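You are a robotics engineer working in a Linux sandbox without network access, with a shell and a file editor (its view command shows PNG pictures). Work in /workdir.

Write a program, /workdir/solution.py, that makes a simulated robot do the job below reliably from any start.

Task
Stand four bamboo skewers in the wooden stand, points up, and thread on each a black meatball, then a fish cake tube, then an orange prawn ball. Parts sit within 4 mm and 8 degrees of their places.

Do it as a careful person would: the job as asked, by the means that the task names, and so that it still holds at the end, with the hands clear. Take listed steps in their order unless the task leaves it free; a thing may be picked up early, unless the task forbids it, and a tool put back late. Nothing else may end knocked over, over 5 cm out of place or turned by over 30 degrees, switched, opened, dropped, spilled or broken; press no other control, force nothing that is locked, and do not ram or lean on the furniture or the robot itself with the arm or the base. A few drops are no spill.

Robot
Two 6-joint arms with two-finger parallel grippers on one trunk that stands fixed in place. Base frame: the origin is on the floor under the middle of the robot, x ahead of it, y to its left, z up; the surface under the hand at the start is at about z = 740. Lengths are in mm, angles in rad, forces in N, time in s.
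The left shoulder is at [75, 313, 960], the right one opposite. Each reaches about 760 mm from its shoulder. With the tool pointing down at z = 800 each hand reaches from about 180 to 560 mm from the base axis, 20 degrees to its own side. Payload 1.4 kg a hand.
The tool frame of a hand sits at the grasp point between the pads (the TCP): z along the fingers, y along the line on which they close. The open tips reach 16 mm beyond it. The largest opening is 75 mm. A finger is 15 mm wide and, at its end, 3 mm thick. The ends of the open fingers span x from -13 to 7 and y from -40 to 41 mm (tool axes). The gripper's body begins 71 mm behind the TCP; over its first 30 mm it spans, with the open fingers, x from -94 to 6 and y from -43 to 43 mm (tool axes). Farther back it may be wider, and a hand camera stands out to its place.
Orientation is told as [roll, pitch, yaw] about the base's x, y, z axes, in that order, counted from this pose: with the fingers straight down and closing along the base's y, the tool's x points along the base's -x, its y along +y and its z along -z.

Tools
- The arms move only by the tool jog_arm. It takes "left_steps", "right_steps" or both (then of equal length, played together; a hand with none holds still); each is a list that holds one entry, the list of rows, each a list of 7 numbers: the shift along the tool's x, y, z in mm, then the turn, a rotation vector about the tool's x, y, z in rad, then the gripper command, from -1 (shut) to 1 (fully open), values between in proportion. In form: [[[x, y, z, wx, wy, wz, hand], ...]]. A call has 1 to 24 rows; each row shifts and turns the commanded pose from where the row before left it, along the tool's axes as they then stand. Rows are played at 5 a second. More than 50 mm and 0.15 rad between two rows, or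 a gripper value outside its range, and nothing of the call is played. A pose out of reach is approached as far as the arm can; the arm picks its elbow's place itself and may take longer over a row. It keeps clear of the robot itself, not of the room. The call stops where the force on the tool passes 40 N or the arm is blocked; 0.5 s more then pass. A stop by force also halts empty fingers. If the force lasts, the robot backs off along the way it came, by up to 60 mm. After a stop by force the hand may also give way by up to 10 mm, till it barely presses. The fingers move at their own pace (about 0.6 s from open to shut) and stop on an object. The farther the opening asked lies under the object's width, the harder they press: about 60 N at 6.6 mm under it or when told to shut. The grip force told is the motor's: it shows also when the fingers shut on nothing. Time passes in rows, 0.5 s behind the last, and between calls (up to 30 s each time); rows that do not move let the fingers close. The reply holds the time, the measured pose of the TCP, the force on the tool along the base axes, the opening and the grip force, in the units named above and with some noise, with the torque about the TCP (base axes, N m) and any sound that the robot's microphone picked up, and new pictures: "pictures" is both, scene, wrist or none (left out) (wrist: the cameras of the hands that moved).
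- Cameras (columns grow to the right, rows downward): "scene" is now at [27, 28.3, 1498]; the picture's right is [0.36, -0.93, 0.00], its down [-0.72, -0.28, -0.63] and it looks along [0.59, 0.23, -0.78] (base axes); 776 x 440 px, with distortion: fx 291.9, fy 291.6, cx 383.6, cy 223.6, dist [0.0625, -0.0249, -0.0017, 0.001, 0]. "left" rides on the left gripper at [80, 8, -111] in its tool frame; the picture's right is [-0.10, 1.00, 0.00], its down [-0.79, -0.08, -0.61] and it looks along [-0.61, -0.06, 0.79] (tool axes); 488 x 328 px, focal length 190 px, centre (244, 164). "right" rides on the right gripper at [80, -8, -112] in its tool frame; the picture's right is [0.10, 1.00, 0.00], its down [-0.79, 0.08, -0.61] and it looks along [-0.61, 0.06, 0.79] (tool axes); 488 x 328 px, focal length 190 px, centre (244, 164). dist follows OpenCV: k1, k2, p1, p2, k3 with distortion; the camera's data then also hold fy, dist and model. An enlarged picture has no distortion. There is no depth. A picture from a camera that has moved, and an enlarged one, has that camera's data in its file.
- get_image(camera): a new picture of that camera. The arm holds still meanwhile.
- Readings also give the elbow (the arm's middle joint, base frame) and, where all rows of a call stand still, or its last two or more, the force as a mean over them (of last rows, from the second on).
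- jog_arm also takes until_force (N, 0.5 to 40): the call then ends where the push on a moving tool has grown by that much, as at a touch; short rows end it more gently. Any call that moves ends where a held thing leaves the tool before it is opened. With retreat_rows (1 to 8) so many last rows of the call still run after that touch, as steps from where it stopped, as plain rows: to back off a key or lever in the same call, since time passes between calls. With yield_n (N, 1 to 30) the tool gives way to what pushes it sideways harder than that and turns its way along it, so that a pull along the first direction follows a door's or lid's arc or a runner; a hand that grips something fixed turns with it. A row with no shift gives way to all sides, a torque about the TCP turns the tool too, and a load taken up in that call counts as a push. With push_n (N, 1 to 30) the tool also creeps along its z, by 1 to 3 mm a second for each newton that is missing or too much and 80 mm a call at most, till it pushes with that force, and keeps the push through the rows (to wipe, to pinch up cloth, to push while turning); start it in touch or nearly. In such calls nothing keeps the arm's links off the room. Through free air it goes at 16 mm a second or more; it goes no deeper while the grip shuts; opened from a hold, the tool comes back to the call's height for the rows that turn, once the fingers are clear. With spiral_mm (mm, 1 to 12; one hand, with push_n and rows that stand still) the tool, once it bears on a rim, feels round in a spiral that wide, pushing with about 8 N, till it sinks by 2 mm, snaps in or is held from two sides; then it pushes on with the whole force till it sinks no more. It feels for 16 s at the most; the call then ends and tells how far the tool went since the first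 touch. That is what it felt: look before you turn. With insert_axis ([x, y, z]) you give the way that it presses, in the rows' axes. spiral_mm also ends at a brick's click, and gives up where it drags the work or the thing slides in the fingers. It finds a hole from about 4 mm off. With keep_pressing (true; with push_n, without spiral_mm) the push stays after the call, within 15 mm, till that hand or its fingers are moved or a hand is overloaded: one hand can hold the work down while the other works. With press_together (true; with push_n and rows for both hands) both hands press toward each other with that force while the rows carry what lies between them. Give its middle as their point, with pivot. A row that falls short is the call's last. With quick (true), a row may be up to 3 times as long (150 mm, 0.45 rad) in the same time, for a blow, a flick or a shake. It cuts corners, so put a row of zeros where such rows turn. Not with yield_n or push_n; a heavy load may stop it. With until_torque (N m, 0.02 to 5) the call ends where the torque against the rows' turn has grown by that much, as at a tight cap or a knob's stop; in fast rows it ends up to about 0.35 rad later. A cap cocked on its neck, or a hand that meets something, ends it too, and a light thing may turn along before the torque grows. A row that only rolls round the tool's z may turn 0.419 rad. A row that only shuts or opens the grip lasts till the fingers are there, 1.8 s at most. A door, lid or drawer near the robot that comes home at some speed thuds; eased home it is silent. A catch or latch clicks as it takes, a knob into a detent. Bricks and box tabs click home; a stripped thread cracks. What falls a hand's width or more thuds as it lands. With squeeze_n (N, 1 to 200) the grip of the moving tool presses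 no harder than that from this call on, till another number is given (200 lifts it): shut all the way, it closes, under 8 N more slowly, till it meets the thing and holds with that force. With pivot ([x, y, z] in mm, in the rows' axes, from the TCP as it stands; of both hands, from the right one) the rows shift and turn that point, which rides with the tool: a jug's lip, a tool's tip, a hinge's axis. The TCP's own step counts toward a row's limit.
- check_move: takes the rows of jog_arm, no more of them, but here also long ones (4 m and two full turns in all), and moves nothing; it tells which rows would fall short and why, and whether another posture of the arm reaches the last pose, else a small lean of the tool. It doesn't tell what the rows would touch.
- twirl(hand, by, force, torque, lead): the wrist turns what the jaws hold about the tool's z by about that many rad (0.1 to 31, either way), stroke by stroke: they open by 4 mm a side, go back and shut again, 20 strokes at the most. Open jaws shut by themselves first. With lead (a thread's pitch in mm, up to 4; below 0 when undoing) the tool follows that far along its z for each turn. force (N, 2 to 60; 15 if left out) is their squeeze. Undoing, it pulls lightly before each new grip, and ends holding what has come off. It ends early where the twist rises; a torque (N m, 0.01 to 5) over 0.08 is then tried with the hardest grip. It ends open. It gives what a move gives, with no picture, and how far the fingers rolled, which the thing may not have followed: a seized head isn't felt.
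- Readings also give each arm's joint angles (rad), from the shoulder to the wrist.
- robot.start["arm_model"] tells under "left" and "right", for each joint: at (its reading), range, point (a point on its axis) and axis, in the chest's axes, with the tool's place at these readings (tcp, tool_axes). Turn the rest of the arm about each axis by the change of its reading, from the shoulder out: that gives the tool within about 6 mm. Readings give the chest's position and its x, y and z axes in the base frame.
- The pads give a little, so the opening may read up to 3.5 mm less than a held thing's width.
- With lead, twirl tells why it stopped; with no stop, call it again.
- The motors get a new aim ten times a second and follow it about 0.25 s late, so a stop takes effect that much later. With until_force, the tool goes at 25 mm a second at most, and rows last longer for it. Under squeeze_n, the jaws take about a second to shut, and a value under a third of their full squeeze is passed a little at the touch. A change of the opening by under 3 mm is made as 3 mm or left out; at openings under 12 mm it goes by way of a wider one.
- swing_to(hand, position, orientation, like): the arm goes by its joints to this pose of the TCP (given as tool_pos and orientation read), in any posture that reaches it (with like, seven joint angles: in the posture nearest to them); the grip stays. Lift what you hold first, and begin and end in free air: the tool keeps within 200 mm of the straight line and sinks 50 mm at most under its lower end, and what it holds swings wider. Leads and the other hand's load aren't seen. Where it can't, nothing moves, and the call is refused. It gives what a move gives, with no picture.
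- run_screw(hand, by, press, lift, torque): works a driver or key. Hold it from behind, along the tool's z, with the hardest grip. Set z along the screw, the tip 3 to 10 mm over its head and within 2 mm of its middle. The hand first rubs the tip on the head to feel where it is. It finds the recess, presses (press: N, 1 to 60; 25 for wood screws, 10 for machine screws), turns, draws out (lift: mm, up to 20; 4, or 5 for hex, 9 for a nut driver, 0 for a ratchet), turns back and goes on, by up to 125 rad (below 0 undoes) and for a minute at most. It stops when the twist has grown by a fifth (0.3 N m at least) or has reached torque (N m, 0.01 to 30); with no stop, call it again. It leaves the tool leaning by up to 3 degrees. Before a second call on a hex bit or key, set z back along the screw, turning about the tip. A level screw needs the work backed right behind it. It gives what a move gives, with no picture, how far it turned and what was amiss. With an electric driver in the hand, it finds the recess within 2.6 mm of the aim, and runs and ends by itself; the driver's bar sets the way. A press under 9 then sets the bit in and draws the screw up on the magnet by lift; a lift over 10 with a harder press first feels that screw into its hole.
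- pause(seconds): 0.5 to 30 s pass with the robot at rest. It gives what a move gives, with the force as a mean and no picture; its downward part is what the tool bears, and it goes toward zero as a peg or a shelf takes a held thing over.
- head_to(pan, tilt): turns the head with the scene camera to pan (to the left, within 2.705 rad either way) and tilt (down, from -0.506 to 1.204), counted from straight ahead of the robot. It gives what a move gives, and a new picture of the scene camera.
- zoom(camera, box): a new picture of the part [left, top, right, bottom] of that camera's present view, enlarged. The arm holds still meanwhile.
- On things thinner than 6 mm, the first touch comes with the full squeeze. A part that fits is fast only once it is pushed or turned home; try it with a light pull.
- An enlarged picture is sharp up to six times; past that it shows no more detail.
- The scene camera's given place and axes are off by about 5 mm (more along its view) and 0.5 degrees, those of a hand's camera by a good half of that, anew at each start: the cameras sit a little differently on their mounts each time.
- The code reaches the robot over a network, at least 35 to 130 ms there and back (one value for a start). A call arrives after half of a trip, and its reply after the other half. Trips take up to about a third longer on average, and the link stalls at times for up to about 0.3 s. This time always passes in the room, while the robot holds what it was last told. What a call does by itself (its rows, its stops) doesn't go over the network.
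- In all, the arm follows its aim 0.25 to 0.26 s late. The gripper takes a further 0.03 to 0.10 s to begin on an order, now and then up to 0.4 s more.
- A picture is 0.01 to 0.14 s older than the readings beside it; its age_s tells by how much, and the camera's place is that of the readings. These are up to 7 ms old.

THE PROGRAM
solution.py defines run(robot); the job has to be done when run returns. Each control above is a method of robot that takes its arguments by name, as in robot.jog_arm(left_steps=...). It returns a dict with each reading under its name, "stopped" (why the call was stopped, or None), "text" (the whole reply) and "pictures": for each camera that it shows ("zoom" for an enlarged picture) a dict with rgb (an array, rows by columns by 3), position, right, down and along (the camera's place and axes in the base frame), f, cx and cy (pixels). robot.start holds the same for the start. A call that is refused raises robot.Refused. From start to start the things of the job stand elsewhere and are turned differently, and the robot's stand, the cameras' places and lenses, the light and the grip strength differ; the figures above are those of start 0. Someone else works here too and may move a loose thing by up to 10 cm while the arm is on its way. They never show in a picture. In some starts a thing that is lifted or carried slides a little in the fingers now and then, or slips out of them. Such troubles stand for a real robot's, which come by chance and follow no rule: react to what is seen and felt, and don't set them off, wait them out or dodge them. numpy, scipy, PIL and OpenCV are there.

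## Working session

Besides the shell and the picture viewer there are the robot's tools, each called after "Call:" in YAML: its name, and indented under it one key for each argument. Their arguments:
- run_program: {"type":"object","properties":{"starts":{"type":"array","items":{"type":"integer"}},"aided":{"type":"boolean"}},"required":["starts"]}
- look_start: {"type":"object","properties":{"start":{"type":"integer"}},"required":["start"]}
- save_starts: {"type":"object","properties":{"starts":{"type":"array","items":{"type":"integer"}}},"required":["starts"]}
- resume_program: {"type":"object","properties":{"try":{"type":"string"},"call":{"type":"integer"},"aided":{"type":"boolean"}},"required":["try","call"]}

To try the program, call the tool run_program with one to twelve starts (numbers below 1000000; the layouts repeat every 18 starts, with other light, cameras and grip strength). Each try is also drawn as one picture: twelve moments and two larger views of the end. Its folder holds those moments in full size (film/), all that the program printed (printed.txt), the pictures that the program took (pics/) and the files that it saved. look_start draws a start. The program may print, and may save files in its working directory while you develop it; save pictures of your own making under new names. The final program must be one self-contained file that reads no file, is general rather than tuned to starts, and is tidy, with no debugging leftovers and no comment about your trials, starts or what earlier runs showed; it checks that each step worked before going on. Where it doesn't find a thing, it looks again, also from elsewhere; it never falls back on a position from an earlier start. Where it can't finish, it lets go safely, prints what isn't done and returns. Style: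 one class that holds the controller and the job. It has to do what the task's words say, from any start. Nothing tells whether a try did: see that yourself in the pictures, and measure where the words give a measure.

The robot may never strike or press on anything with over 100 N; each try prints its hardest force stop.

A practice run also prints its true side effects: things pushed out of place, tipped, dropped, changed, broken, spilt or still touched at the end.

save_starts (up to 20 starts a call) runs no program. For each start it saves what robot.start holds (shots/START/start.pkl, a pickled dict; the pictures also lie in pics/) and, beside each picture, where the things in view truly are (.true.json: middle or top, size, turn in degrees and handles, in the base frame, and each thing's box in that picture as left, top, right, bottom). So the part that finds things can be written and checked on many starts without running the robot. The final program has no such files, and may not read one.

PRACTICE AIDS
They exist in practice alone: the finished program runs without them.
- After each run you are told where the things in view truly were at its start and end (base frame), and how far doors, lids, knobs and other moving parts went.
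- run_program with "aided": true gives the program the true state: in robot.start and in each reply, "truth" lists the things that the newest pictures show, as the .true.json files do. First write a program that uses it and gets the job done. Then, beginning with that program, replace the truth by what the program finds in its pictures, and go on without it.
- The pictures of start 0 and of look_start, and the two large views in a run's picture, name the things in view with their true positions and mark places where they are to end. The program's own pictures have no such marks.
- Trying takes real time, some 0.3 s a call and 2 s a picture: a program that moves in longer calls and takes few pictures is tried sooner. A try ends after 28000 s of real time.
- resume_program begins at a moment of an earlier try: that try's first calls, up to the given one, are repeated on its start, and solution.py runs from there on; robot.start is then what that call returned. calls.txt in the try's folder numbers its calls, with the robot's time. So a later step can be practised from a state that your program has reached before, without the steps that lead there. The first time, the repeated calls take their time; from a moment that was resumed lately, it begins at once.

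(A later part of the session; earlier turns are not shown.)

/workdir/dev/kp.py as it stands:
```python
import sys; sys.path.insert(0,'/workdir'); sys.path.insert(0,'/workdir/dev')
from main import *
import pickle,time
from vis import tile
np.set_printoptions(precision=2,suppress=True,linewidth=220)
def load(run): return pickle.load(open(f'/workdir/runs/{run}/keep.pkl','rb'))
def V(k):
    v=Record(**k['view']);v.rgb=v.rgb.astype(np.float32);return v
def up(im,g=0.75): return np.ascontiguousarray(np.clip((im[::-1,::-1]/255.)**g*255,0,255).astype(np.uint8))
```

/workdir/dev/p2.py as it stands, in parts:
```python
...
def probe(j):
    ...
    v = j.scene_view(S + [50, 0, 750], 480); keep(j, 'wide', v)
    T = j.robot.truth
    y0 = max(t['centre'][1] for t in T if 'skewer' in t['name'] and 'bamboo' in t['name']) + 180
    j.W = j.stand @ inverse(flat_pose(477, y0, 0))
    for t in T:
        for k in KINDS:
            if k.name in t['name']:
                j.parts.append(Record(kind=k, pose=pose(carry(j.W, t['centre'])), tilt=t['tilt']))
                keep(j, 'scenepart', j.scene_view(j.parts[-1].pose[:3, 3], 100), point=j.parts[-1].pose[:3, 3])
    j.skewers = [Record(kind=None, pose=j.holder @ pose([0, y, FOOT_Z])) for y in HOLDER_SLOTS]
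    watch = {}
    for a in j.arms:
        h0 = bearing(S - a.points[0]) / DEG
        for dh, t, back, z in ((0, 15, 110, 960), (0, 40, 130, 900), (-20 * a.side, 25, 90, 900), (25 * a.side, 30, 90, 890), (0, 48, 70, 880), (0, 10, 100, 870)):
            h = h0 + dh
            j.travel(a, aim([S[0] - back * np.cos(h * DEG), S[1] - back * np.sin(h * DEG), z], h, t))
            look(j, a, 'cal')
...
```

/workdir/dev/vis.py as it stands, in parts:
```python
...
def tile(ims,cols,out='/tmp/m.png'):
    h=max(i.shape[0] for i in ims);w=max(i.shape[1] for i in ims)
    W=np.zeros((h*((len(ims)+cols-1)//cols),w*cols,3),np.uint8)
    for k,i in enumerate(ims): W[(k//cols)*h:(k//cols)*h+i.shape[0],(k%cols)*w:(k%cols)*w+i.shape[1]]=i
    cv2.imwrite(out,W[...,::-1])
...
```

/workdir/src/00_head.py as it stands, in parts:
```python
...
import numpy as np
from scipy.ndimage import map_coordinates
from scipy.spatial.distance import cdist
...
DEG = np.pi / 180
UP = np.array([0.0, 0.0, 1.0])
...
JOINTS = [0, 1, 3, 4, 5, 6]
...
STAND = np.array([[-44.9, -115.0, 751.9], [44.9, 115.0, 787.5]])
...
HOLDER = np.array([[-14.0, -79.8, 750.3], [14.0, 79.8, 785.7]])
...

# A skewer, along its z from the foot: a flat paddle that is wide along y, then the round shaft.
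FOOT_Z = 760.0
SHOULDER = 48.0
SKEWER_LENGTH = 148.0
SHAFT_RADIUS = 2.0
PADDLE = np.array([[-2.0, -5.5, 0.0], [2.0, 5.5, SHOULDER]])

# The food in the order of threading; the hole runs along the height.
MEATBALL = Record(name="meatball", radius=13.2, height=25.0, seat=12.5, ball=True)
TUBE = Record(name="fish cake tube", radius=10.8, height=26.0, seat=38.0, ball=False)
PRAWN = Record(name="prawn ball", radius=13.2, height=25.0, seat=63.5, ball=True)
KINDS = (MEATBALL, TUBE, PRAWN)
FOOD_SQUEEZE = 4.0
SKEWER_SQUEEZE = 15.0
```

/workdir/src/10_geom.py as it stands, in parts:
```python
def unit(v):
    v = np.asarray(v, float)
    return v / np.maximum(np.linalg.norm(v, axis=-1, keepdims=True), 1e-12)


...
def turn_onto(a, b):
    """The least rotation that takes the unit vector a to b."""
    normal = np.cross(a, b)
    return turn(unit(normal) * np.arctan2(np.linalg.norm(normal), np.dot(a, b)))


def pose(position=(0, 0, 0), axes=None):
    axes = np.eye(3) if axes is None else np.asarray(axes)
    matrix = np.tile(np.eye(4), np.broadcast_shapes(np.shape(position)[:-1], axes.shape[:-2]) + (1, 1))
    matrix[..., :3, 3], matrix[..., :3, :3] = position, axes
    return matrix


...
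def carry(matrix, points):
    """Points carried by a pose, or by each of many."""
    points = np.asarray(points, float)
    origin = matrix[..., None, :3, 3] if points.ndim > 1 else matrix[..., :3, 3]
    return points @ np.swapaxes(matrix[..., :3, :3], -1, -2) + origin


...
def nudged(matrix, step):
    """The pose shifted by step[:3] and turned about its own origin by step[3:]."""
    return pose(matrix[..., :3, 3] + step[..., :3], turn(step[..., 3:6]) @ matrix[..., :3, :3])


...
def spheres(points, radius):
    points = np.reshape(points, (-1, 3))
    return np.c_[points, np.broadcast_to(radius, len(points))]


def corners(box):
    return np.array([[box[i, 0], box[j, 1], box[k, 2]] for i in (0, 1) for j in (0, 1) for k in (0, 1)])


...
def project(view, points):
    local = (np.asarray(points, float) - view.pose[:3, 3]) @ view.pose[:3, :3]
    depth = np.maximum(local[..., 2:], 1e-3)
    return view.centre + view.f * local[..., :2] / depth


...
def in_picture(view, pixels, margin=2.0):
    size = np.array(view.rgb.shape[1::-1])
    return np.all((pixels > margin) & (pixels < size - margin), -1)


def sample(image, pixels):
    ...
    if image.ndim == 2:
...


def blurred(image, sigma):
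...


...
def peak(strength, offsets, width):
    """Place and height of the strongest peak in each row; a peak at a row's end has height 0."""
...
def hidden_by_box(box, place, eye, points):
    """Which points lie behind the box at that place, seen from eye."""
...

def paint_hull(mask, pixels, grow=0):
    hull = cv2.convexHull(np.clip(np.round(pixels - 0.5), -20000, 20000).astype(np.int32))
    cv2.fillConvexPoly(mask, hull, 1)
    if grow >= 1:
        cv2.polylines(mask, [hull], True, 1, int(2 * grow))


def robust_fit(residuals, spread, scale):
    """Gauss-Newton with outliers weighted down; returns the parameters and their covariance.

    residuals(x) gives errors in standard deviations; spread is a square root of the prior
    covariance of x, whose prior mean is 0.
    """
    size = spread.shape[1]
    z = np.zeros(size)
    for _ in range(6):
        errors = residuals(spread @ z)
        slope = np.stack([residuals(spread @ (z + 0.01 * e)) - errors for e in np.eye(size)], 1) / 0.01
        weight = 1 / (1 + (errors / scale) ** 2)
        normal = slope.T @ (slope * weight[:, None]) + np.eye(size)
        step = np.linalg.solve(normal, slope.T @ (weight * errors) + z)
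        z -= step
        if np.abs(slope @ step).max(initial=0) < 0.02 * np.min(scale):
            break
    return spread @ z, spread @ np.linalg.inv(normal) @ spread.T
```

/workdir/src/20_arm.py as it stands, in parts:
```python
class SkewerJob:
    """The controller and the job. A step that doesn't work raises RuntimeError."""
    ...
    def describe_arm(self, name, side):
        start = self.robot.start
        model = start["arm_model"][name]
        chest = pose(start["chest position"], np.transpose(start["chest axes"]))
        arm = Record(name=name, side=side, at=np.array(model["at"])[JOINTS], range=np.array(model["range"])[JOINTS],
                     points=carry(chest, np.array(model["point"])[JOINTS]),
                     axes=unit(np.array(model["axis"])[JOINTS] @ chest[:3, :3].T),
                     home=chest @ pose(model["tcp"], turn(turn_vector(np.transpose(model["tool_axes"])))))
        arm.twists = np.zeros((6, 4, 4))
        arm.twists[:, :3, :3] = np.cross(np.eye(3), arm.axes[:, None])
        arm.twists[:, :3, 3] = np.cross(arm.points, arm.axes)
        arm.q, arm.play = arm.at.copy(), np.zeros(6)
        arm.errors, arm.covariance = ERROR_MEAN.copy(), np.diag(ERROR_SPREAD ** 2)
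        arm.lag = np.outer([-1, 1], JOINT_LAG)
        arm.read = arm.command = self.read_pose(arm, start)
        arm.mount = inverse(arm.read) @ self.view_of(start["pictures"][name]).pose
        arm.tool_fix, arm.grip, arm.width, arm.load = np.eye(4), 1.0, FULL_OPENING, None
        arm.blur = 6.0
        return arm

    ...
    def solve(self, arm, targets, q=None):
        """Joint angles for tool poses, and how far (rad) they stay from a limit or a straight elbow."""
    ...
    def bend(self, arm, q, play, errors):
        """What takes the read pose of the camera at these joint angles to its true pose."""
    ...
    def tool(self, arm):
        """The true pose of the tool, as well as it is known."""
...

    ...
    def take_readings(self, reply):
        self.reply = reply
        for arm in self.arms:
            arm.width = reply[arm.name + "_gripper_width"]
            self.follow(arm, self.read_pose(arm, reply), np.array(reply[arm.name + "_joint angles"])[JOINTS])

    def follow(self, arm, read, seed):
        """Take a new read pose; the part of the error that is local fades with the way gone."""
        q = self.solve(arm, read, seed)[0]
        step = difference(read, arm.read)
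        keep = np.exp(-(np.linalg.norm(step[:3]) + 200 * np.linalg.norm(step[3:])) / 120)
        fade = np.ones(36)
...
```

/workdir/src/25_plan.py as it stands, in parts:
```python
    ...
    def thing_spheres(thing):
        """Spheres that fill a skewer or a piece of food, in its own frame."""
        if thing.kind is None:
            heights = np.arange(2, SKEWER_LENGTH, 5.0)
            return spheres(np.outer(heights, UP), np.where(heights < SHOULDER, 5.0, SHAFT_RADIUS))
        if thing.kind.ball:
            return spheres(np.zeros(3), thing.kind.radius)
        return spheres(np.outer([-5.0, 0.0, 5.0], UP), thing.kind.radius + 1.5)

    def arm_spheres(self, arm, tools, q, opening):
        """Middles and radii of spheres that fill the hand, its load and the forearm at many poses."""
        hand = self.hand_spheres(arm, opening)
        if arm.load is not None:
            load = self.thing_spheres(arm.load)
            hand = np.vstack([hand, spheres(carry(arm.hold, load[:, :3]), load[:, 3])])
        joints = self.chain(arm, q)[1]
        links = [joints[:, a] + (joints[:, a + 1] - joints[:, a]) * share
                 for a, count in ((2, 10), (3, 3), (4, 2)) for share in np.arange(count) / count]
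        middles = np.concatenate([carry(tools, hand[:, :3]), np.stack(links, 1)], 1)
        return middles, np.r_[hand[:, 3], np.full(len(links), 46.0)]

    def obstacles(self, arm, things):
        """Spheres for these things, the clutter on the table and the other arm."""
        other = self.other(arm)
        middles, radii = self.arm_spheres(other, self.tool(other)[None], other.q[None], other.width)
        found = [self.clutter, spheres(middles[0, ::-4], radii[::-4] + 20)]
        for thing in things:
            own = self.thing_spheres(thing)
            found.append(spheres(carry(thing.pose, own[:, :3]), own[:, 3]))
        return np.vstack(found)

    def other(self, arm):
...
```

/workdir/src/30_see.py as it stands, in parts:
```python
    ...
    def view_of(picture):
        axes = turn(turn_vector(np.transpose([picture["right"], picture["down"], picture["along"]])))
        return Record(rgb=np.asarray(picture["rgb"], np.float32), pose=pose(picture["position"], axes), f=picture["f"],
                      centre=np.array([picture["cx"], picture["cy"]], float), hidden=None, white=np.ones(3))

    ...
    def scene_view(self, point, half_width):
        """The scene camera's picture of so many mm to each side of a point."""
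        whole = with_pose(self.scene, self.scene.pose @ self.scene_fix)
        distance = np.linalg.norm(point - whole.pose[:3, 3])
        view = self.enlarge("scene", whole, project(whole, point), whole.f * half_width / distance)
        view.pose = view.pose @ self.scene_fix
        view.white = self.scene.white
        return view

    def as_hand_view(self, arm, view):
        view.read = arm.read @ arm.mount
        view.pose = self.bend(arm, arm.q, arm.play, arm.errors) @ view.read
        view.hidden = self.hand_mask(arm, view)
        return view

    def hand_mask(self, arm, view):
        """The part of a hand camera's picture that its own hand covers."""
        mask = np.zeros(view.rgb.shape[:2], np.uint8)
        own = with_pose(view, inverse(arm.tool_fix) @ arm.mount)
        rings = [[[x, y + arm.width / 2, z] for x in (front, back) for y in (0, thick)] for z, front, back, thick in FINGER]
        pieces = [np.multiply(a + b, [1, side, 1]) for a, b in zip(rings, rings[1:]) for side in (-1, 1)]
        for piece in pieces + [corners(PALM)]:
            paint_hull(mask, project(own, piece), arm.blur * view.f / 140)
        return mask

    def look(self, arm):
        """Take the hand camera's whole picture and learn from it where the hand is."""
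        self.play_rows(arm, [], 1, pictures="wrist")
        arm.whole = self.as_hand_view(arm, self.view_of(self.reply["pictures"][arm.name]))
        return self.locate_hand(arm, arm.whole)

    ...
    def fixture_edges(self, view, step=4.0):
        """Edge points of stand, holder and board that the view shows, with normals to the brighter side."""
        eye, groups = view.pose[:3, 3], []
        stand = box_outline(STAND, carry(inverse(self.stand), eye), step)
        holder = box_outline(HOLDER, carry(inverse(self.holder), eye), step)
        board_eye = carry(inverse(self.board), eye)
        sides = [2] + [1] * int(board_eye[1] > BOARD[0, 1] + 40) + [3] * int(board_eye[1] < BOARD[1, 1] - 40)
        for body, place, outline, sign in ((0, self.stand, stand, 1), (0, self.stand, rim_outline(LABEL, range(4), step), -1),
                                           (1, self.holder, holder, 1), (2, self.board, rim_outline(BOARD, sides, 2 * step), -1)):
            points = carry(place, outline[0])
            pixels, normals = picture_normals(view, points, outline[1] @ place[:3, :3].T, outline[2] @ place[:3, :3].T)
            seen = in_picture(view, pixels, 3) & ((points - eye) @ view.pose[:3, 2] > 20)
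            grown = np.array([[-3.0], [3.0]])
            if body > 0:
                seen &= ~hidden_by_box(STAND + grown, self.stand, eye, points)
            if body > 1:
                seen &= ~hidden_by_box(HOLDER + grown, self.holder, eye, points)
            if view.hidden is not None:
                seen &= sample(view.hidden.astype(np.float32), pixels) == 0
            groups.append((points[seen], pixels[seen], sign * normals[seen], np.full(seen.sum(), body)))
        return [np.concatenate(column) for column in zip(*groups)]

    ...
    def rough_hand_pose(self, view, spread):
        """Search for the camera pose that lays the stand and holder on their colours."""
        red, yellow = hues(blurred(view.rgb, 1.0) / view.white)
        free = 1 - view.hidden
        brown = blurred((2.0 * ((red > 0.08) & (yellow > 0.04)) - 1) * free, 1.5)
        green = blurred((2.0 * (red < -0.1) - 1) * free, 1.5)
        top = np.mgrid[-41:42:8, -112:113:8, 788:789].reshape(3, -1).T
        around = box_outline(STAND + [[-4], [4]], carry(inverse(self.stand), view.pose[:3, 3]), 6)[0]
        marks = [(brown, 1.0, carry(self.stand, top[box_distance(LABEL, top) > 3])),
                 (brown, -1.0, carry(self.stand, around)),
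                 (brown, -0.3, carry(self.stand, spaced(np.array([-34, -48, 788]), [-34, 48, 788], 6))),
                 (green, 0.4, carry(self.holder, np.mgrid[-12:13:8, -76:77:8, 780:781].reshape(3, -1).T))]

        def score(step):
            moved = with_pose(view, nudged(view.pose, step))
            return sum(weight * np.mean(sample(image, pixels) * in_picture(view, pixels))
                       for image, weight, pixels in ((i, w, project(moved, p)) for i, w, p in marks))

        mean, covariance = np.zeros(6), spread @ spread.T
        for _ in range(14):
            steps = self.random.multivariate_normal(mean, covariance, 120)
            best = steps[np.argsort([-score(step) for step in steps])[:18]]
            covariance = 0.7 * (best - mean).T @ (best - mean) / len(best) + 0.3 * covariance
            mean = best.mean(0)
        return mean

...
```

View /tmp/m.png

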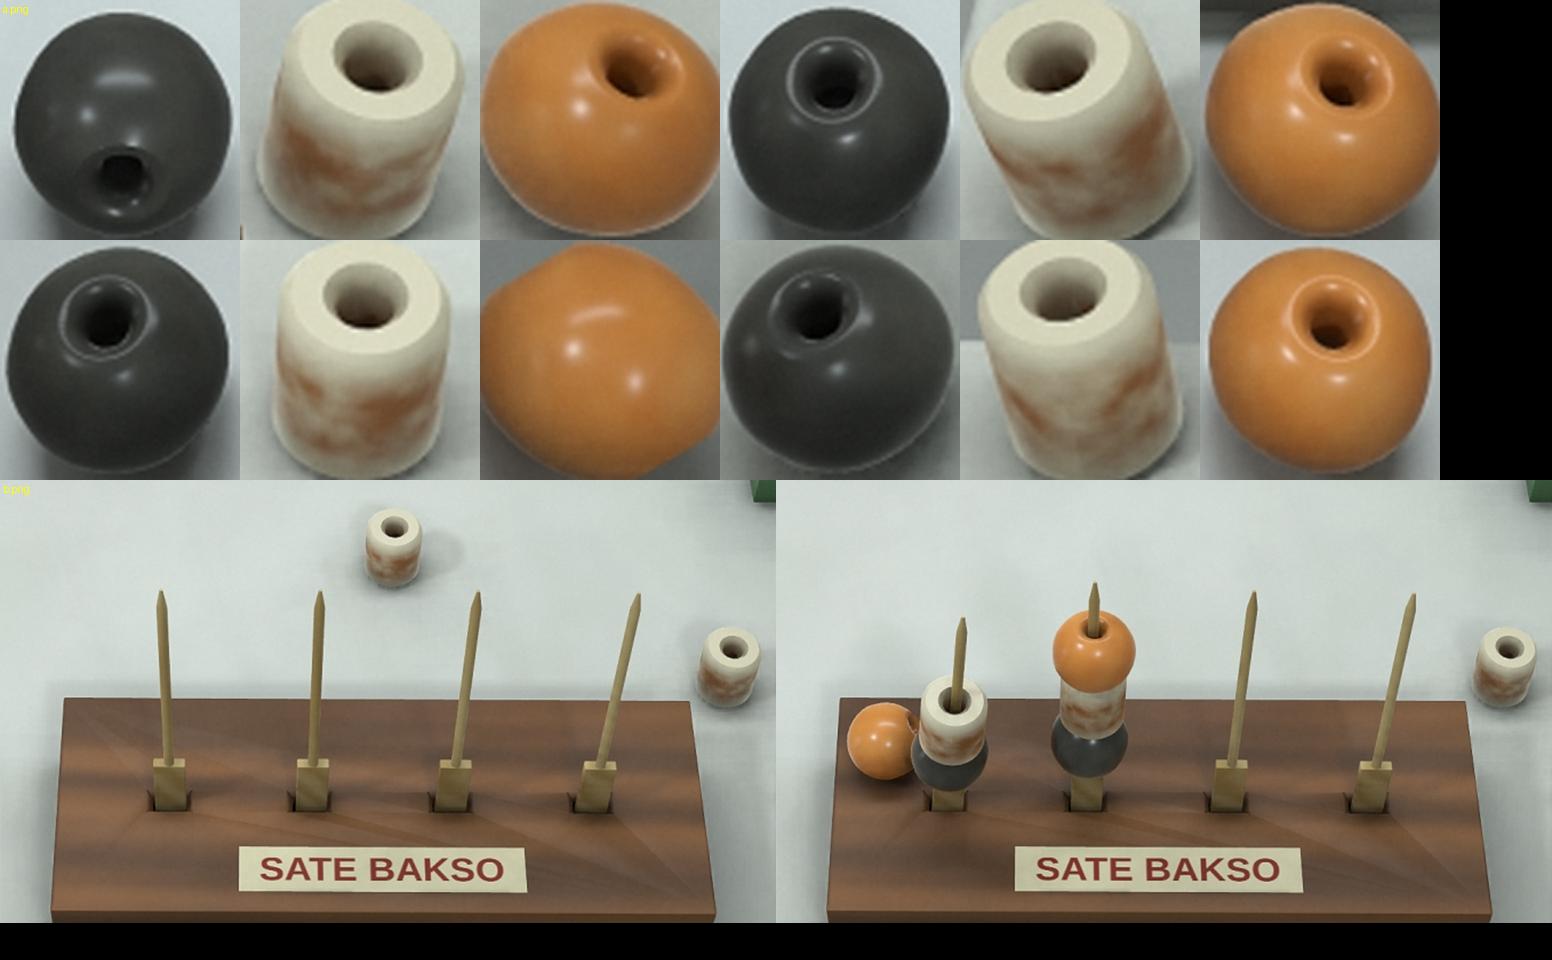

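```bash
cd /workdir && python3 - <<'E'
s=open('src/00_head.py').read()
i=s.index("# A skewer, along")
s=s[:i]+'''# A skewer, along its z from the foot: a flat paddle that is wide along y, then the round shaft.
# Round bodies are rows of (radius, z); hues are the ranges of what the function hues gives.
HOLDER_FLOOR = 760.0
STAND_FLOOR = 762.0
PADDLE = np.array([[-2.0, -5.5, 0.0], [2.0, 5.5, 50.0]])
TIP = np.array([0.0, 0.0, 148.0])
SKEWER = Record(name="skewer", body=[(2, 50), (2, 140), (0.6, 148)], hues=[(-0.01, 0.16), (0.08, 0.45)], squeeze=15.0)

# The food in the order of threading; its hole runs along z, and seat is its height on the skewer.
BALL = [(13.25 * np.sin(a), 13.25 * np.cos(a)) for a in np.linspace(20, 160, 15) * DEG]
MEATBALL = Record(name="meatball", body=BALL, radius=13.25, half=12.5, seat=62.0,
                  hues=[(-0.06, 0.06), (-0.08, 0.08)], squeeze=3.0)
TUBE = Record(name="fish cake tube", body=[(9.3, 13), (10.8, 11), (10.8, -11), (9.3, -13)], radius=10.8, half=13.0, seat=87.5,
              hues=[(-0.02, 0.3), (0.02, 0.4)], squeeze=3.0)
PRAWN = Record(name="prawn ball", body=BALL, radius=13.25, half=12.5, seat=113.0,
               hues=[(0.1, 0.45), (0.12, 0.7)], squeeze=3.0)
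FOOD = (MEATBALL, TUBE, PRAWN)
'''
open('src/00_head.py','w').write(s)
s=open('src/25_plan.py').read()
s=s.replace('''        if thing.kind is None:
            heights = np.arange(2, SKEWER_LENGTH, 5.0)
            return spheres(np.outer(heights, UP), np.where(heights < SHOULDER, 5.0, SHAFT_RADIUS))
        if thing.kind.ball:
            return spheres(np.zeros(3), thing.kind.radius)
        return spheres(np.outer([-5.0, 0.0, 5.0], UP), thing.kind.radius + 1.5)
''','''        if thing.kind is SKEWER:
            heights = np.arange(2, TIP[2], 4.0)
            return spheres(np.outer(heights, UP), np.where(heights < PADDLE[1, 2], 5.0, 2.3))
        if thing.kind is TUBE:
            return spheres(np.outer([-5.0, 0.0, 5.0], UP), TUBE.radius + 1)
        return spheres(np.zeros(3), thing.kind.radius)
''')
open('src/25_plan.py','w').write(s)

s=open('src/10_geom.py').read()
i=s.index("def paint_hull");k=s.index("def robust_fit")
s=s[:i]+'''def hidden_by_spheres(balls, eye, points):
    """Which points have one of the spheres between them and the eye."""
    sight = unit(points - eye)
    depth = sight @ (balls[:, :3] - eye).T
    aside = np.sum((balls[:, :3] - eye) ** 2, 1) - depth ** 2
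    nearer = depth < np.linalg.norm(points - eye, axis=1, keepdims=True) + balls[:, 3] / 2
    return np.any((aside < balls[:, 3] ** 2) & (depth > 0) & nearer, 1)


def revolved(body):
    angles = np.arange(40) * np.pi / 20
    return np.array([[radius * np.cos(a), radius * np.sin(a), z] for radius, z in body for a in angles])


def silhouette(vertices, eye, step):
    """Points along the outline of a convex body seen from eye, and outward vectors across the sight."""
    frame = turn_onto(UP, unit(vertices.mean(0) - eye))
    local = (vertices - eye) @ frame
    loop = vertices[cv2.convexHull((100 * local[:, :2] / local[:, 2:]).astype(np.float32), returnPoints=False)[:, 0]]
    sides = np.roll(loop, -1, 0) - loop
    outward = unit(np.cross(sides, loop - eye))
    outward *= np.sign(np.sum(outward * (loop - vertices.mean(0)), 1, keepdims=True))
    ends = np.cumsum(np.linalg.norm(np.cross(sides, unit(loop - eye)), axis=1))
    share = np.interp(np.arange(step / 2, ends[-1], step), np.r_[0, ends], np.arange(len(loop) + 1))
    index = share.astype(int)
    return loop[index] + sides[index] * (share - index)[:, None], outward[index]


def likeness(rgb, kind):
    """From 0 to 1, how well colours suit a kind of thing."""
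    outside = sum(np.maximum(low - hue, 0) + np.maximum(hue - high, 0) for hue, (low, high) in zip(hues(rgb), kind.hues))
    return np.clip(1 - outside / 0.04, 0, 1)


'''+s[k:]
open('src/10_geom.py','w').write(s)

s=open('src/30_see.py').read()
s=s.replace(", hidden=None, white=np.ones(3))",", white=np.ones(3))")
i=s.index("    def as_hand_view");k=s.index("    def look(self")
s=s[:i]+'''    def as_hand_view(self, arm, view):
        view.read = arm.read @ arm.mount
        view.pose = self.bend(arm, arm.q, arm.play, arm.errors) @ view.read
        view.arms = self.arms_in_sight(view)
        return view

    def arms_in_sight(self, view):
        """Spheres for what the arms now cover of a view."""
        found = []
        for arm in self.arms:
            middles, radii = self.arm_spheres(arm, self.tool(arm)[None], arm.q[None], arm.width, loaded=False)
            found.append(spheres(middles[0], radii + (1.0 if arm.calibrated else 5.0)))
        found = np.vstack(found)
        return found[np.linalg.norm(found[:, :3] - view.pose[:3, 3], axis=1) > found[:, 3] + 8]

    def covered(self, view, points, but=None):
        """Which points the arms, the skewers or the food hide in a view."""
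        balls = [view.arms] + [self.placed_spheres(thing) for thing in self.skewers + self.parts if thing is not but]
        return hidden_by_spheres(np.vstack(balls), view.pose[:3, 3], points)

'''+s[k:]
s=s.replace('''        view.white = self.scene.white
        return view
''','''        view.white, view.arms = self.scene.white, self.arms_in_sight(view)
        return view
''')
s=s.replace('''            if view.hidden is not None:
                seen &= sample(view.hidden.astype(np.float32), pixels) == 0
''','''            seen &= ~self.covered(view, points)
''')
s=s.replace('''        free = 1 - view.hidden
''','''        free = blurred(view.rgb[..., 0], 1.0) > 0.3 * np.percentile(view.rgb[..., 0], 80)
''')
s=s.replace("brown = blurred((2.0 * ((red > 0.08) & (yellow > 0.04)) - 1) * free, 1.5)","brown = blurred(np.where((red > 0.08) & (yellow > 0.04), 1.0, -1.0 * free), 1.5)")
s=s.replace("green = blurred((2.0 * (red < -0.1) - 1) * free, 1.5)","green = blurred(np.where(red < -0.1, 1.0, -1.0 * free), 1.5)")
open('src/30_see.py','w').write(s)

s=open('src/20_arm.py').read()
s=s.replace("arm.blur = 6.0","arm.calibrated = False")
s=s.replace('''np.array(reply[arm.name + "_joint angles"])[JOINTS])
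''','''np.array(reply[arm.name + "_joint angles"])[JOINTS])
            self.carry_load(arm)

    def carry_load(self, arm):
        if arm.load is not None:
            arm.load.pose = self.tool(arm) @ arm.hold
''')
open('src/20_arm.py','w').write(s)
s=open('src/30_see.py').read()
s=s.replace('''@ view.read
        return True
''','''@ view.read
        self.carry_load(arm)
        return True
''')
open('src/30_see.py','w').write(s)

s=open('src/25_plan.py').read()
s=s.replace("def arm_spheres(self, arm, tools, q, opening):","def arm_spheres(self, arm, tools, q, opening, loaded=True):").replace("        if arm.load is not None:\n            load =","        if loaded and arm.load is not None:\n            load =")
s=s.replace('''        found = [self.clutter, spheres(middles[0, ::-4], radii[::-4] + 20)]
        for thing in things:
            own = self.thing_spheres(thing)
            found.append(spheres(carry(thing.pose, own[:, :3]), own[:, 3]))
        return np.vstack(found)
''','''        return np.vstack([self.clutter, spheres(middles[0, ::-3], radii[::-3] + 20), *map(self.placed_spheres, things)])
''')
s=s.replace('''    def arm_spheres(''','''    def placed_spheres(self, thing):
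        own = self.thing_spheres(thing)
        return spheres(carry(thing.pose, own[:, :3]), own[:, 3])

    def arm_spheres(''')
open('src/25_plan.py','w').write(s)
E
cat > src/40_things.py <<'E'
    # ------------------------------------------------------------------ skewers and food in pictures

    def outline(self, view, thing, place):
        """The points of a thing's outline that a view shows if it is at that place, and outward vectors."""
        eye = view.pose[:3, 3]
        pieces = [carry(place, revolved(thing.kind.body))]
        if thing.kind is SKEWER:
            pieces.append(carry(place, corners(PADDLE)))
        for arm in self.arms:
            if arm.load is thing and thing.kind is not SKEWER:
                side = self.tool(arm)[:3, 1]
                squash = np.clip(1 - (arm.width + 0.5) / (2 * thing.kind.radius), 0, 0.3)
                pieces[0] = pieces[0] - squash * np.outer((pieces[0] - place[:3, 3]) @ side, side)
        points, outward = (np.vstack(column) for column in zip(*(silhouette(piece, eye, 1.5) for piece in pieces)))
        seen = in_picture(view, project(view, points), 4) & ~self.covered(view, points + 0.5 * outward, thing)
        for box, where in ((STAND, self.stand), (HOLDER, self.holder)):
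            seen &= ~hidden_by_box(box + [[0], [1]], where, eye, points)
        return points[seen], outward[seen]

    @staticmethod
    def edge_profiles(view, kind, points, outward, offsets):
        """How much it looks like the rim of this kind of thing, at offsets (mm) outward of the points."""
        pixel = np.linalg.norm(points - view.pose[:3, 3], axis=1).mean() / view.f
        image = blurred(view.rgb / view.white, 1.0)
        half = max(0.2, 1.2 * pixel)

        def colours(shift):
            return sample(image, project(view, points[:, None] + outward[:, None] * (offsets + shift)[:, None]))

        inner, outer = colours(-half), colours(half)
        change = (outer - inner) / ((outer + inner).mean(-1, keepdims=True) + 40)
        grey = change.mean(-1, keepdims=True)
        strength = np.linalg.norm(np.concatenate([grey, 2 * (change - grey)], -1), axis=-1)
        if kind is MEATBALL:
            strength = strength * np.where(grey[..., 0] > 0, 1, 0.3)
        return strength * likeness(colours(-half - 0.5), kind)

    def search_outline(self, profiles, slope, reach):
        """The parameters (in standard deviations) that lay most outline points on a rim."""
        best, radius = np.zeros(slope.shape[1]), 1.3
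        while True:
            width = max(radius * np.linalg.norm(slope, axis=1).mean() / 5, 0.15)
            wide = maximum_filter1d(profiles / (profiles + 0.06), 2 * int(width / PROFILE_STEP) + 1, axis=1)
            tries = best + radius * self.random.normal(size=(2000, len(best))) * self.random.uniform(0.3, 1, (2000, 1))
            index = np.clip((tries @ slope.T + reach) / PROFILE_STEP + 0.5, 0, wide.shape[1] - 1).astype(int)
            score = wide[np.arange(len(slope)), index].mean(1) - 0.006 * np.sum(tries ** 2, 1)
            best, radius = tries[np.argsort(-score)[:5]].mean(0), 0.45 * radius
            if width <= 0.15:
                return best

    def fit_thing(self, thing, views, spread, pivot=(0, 0, 0)):
        """Fit a thing's outline in the views; returns its pose and the share of the outline that matched.

        The columns of spread are the likely shifts and turns about the pivot, a point of the thing.
        """
        about = thing.pose @ pose(pivot)
        z = np.zeros(spread.shape[1])
        for stage in range(3):
            place = nudged(about, spread @ z) @ pose(np.negative(pivot))
            outlines = [(view, *self.outline(view, thing, place)) for view in views]
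            outlines = [outline for outline in outlines if len(outline[1]) >= 6]
            if not outlines:
                return thing.pose, 0.0
            points, outward = (np.vstack([outline[k] for outline in outlines]) for k in (1, 2))
            slope = np.c_[outward, np.cross(points - carry(place, pivot), outward)] @ spread
            reach = 1.0 + (3 * np.linalg.norm(slope, axis=1).max() if stage == 0 else 0)
            offsets = np.arange(-reach, reach, PROFILE_STEP)
            profiles = np.vstack([self.edge_profiles(outline[0], thing.kind, *outline[1:], offsets) for outline in outlines])
            if stage == 0:
                z = self.search_outline(profiles, slope, reach)
                continue
            found, height = peak(profiles, offsets, 0.4)
            good = height > 0.02
            owner = np.concatenate([np.full(len(outline[1]), k) for k, outline in enumerate(outlines)])
            growth = np.eye(len(outlines))[owner] * (0.1 if thing.kind is SKEWER else 0.4)
            rows, aim = np.c_[slope, growth][good], (found + slope @ z)[good]
            x = np.r_[z, np.zeros(len(outlines))]
            for _ in range(5):
                weight = 1 / (1 + ((rows @ x - aim) / 0.3) ** 2) / 0.7 ** 2
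                x = np.linalg.solve(rows.T @ (rows * weight[:, None]) + np.eye(len(x)), rows.T @ (weight * aim))
            z = x[:len(z)]
        share = np.sum(np.abs(rows @ x - aim) < 0.45) / len(points)
        return nudged(about, spread @ z) @ pose(np.negative(pivot)), share

E
sed -i 's/from scipy.ndimage import map_coordinates/from scipy.ndimage import map_coordinates, maximum_filter1d/' src/00_head.py
echo 'PROFILE_STEP = 0.1' >> src/01_const.py
dev/build.sh
cat >> dev/kp.py <<'E'
def job_at(k,start=16):
    class R: pass
    R.start=pickle.load(open(f'/workdir/shots/{start}/start.pkl','rb'))
    j=SkewerJob(R());set_state(j,k);return j
def set_state(j,k):
    for a in j.arms:
        s=k['arms'][a.name];a.q=s['q'];a.read=s['read'];a.errors=s['errors'];a.play=s['play'];a.mount=s['mount'];a.tool_fix=s['fix'];a.width=s['width'];a.calibrated=True
    j.stand,j.holder,j.board=k['stand'],k['holder'],k['board']
def VV(j,k):
    set_state(j,k);v=V(k);v.arms=j.arms_in_sight(v);return v
def overlay(j,v,thing,place,im=None,col=(255,0,255)):
    im=np.clip((v.rgb/255.)**0.75*255,0,255).astype(np.uint8) if im is None else im
    for p in project(v,j.outline(v,thing,place)[0]): cv2.circle(im,tuple(np.int32((p-.5)*16)),14,col,-1,cv2.LINE_AA,4)
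    return im
KIND={k.name:k for k in FOOD}
def near_truth(k,name,p):
    c=[(carry(k['W'],t['centre']),t) for t in k['truth'] if name in t['name']]
    return min(c,key=lambda c:np.linalg.norm(c[0]-p))
E
cat > /tmp/t12.py <<'E'
exec(open('/workdir/dev/kp.py').read())
K=load('008_start16');j=job_at(K[1]);ims=[]
rng=np.random.default_rng(1)
for i,k in enumerate(K):
    if k['tag']=='prez':
        kind=KIND[k['kind']];k2=[x for x in K[i:] if x['tag']=='atz'][0]
        vs=[VV(j,k),VV(j,k2)];c=k['point']
        for n in range(3):
            th=Record(kind=kind,pose=pose(c+rng.normal(0,[1.5,1.5,0.5])));j.parts=[th];t=time.time()
            P,sh=j.fit_thing(th,vs,np.diag([2,2,0.8,0,0,0])[:,:3]);print(kind.name,th.pose[:3,3]-c,P[:3,3]-c,round(sh,2),round(time.time()-t,2))
        if len(ims)<6 and i%2==0 or kind is TUBE and len(ims)<8: ims+=[overlay(j,v,th,P)[::-1,::-1] for v in vs]
for k in K:
    if k['tag']=='scenepart':
        v=VV(j,k);c=k['point'];kind=KIND[near_truth(k,'',c)[1]['name'].replace('pierced ','')]
        th=Record(kind=kind,pose=pose(c+rng.normal(0,[2,2,0])));j.parts=[th]
        P,sh=j.fit_thing(th,[v],np.diag([3,3,0.8,0,0,0])[:,:2]);print('scene',kind.name,P[:3,3]-c,round(sh,2))
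tile(ims,4)
E
python3 /tmp/t12.py
```

```text
meatball [0.52 1.23 0.17] [ 0.11 -0.89  0.15] 0.77 0.05
meatball [-1.95  1.36  0.22] [-0.92 -0.19  0.16] 0.67 0.05
meatball [-0.81  0.87  0.18] [-0.16 -0.97  0.09] 0.74 0.05
meatball [0.44 0.04 0.27] [1.35 0.25 0.15] 0.56 0.04
meatball [-1.1  -0.24 -0.24] [ 1.06 -0.17  0.11] 0.73 0.04
meatball [ 0.9   0.06 -0.15] [1.68 0.27 0.03] 0.63 0.04
fish cake tube [-1.17 -0.39  0.  ] [-1.85  1.37  0.16] 0.91 0.04
fish cake tube [-0.41  1.94  0.5 ] [-1.78  1.37  0.18] 0.89 0.03
fish cake tube [-4.07 -2.83 -0.09] [-2.55  1.42  0.27] 0.87 0.03
fish cake tube [-0.63  0.32  0.11] [-0.34  1.8   0.14] 0.91 0.04
fish cake tube [ 3.18 -1.67 -0.19] [-0.17  1.27  0.03] 0.92 0.04
fish cake tube [3.06 0.97 0.33] [-0.33  1.78  0.14] 0.91 0.04
prawn ball [-0.77 -2.47  0.08] [ 0.05 -0.2   0.51] 0.84 0.04
prawn ball [ 0.16 -1.84 -0.34] [ 0.32 -0.2   0.46] 0.82 0.04
prawn ball [-0.11 -1.42 -0.05] [ 0.16 -0.2   0.49] 0.82 0.04
prawn ball [ 0.14  0.05 -0.25] [ 0.49  0.05 -0.02] 0.85 0.04
prawn ball [0.89 1.34 0.16] [0.34 0.03 0.12] 0.85 0.04
prawn ball [-1.23  1.1  -0.25] [0.33 0.03 0.11] 0.84 0.04
scene meatball [-0.15 -0.25  0.  ] 1.0
scene fish cake tube [0.08 0.02 0.  ] 0.79
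scene prawn ball [ 0.14 -0.19  0.  ] 1.0
scene meatball [0.32 0.19 0.  ] 1.0
scene fish cake tube [0.03 0.27 0.  ] 0.83
scene prawn ball [ 0.3  -0.24  0.  ] 1.0
scene meatball [0.44 0.32 0.  ] 1.0
scene fish cake tube [0.   0.12 0.  ] 0.76
scene prawn ball [-0.25  0.08  0.  ] 0.8
scene meatball [0.52 0.46 0.  ] 1.0
scene fish cake tube [ 0.19 -0.04  0.  ] 0.88
scene prawn ball [0.23 0.08 0.  ] 1.0
```

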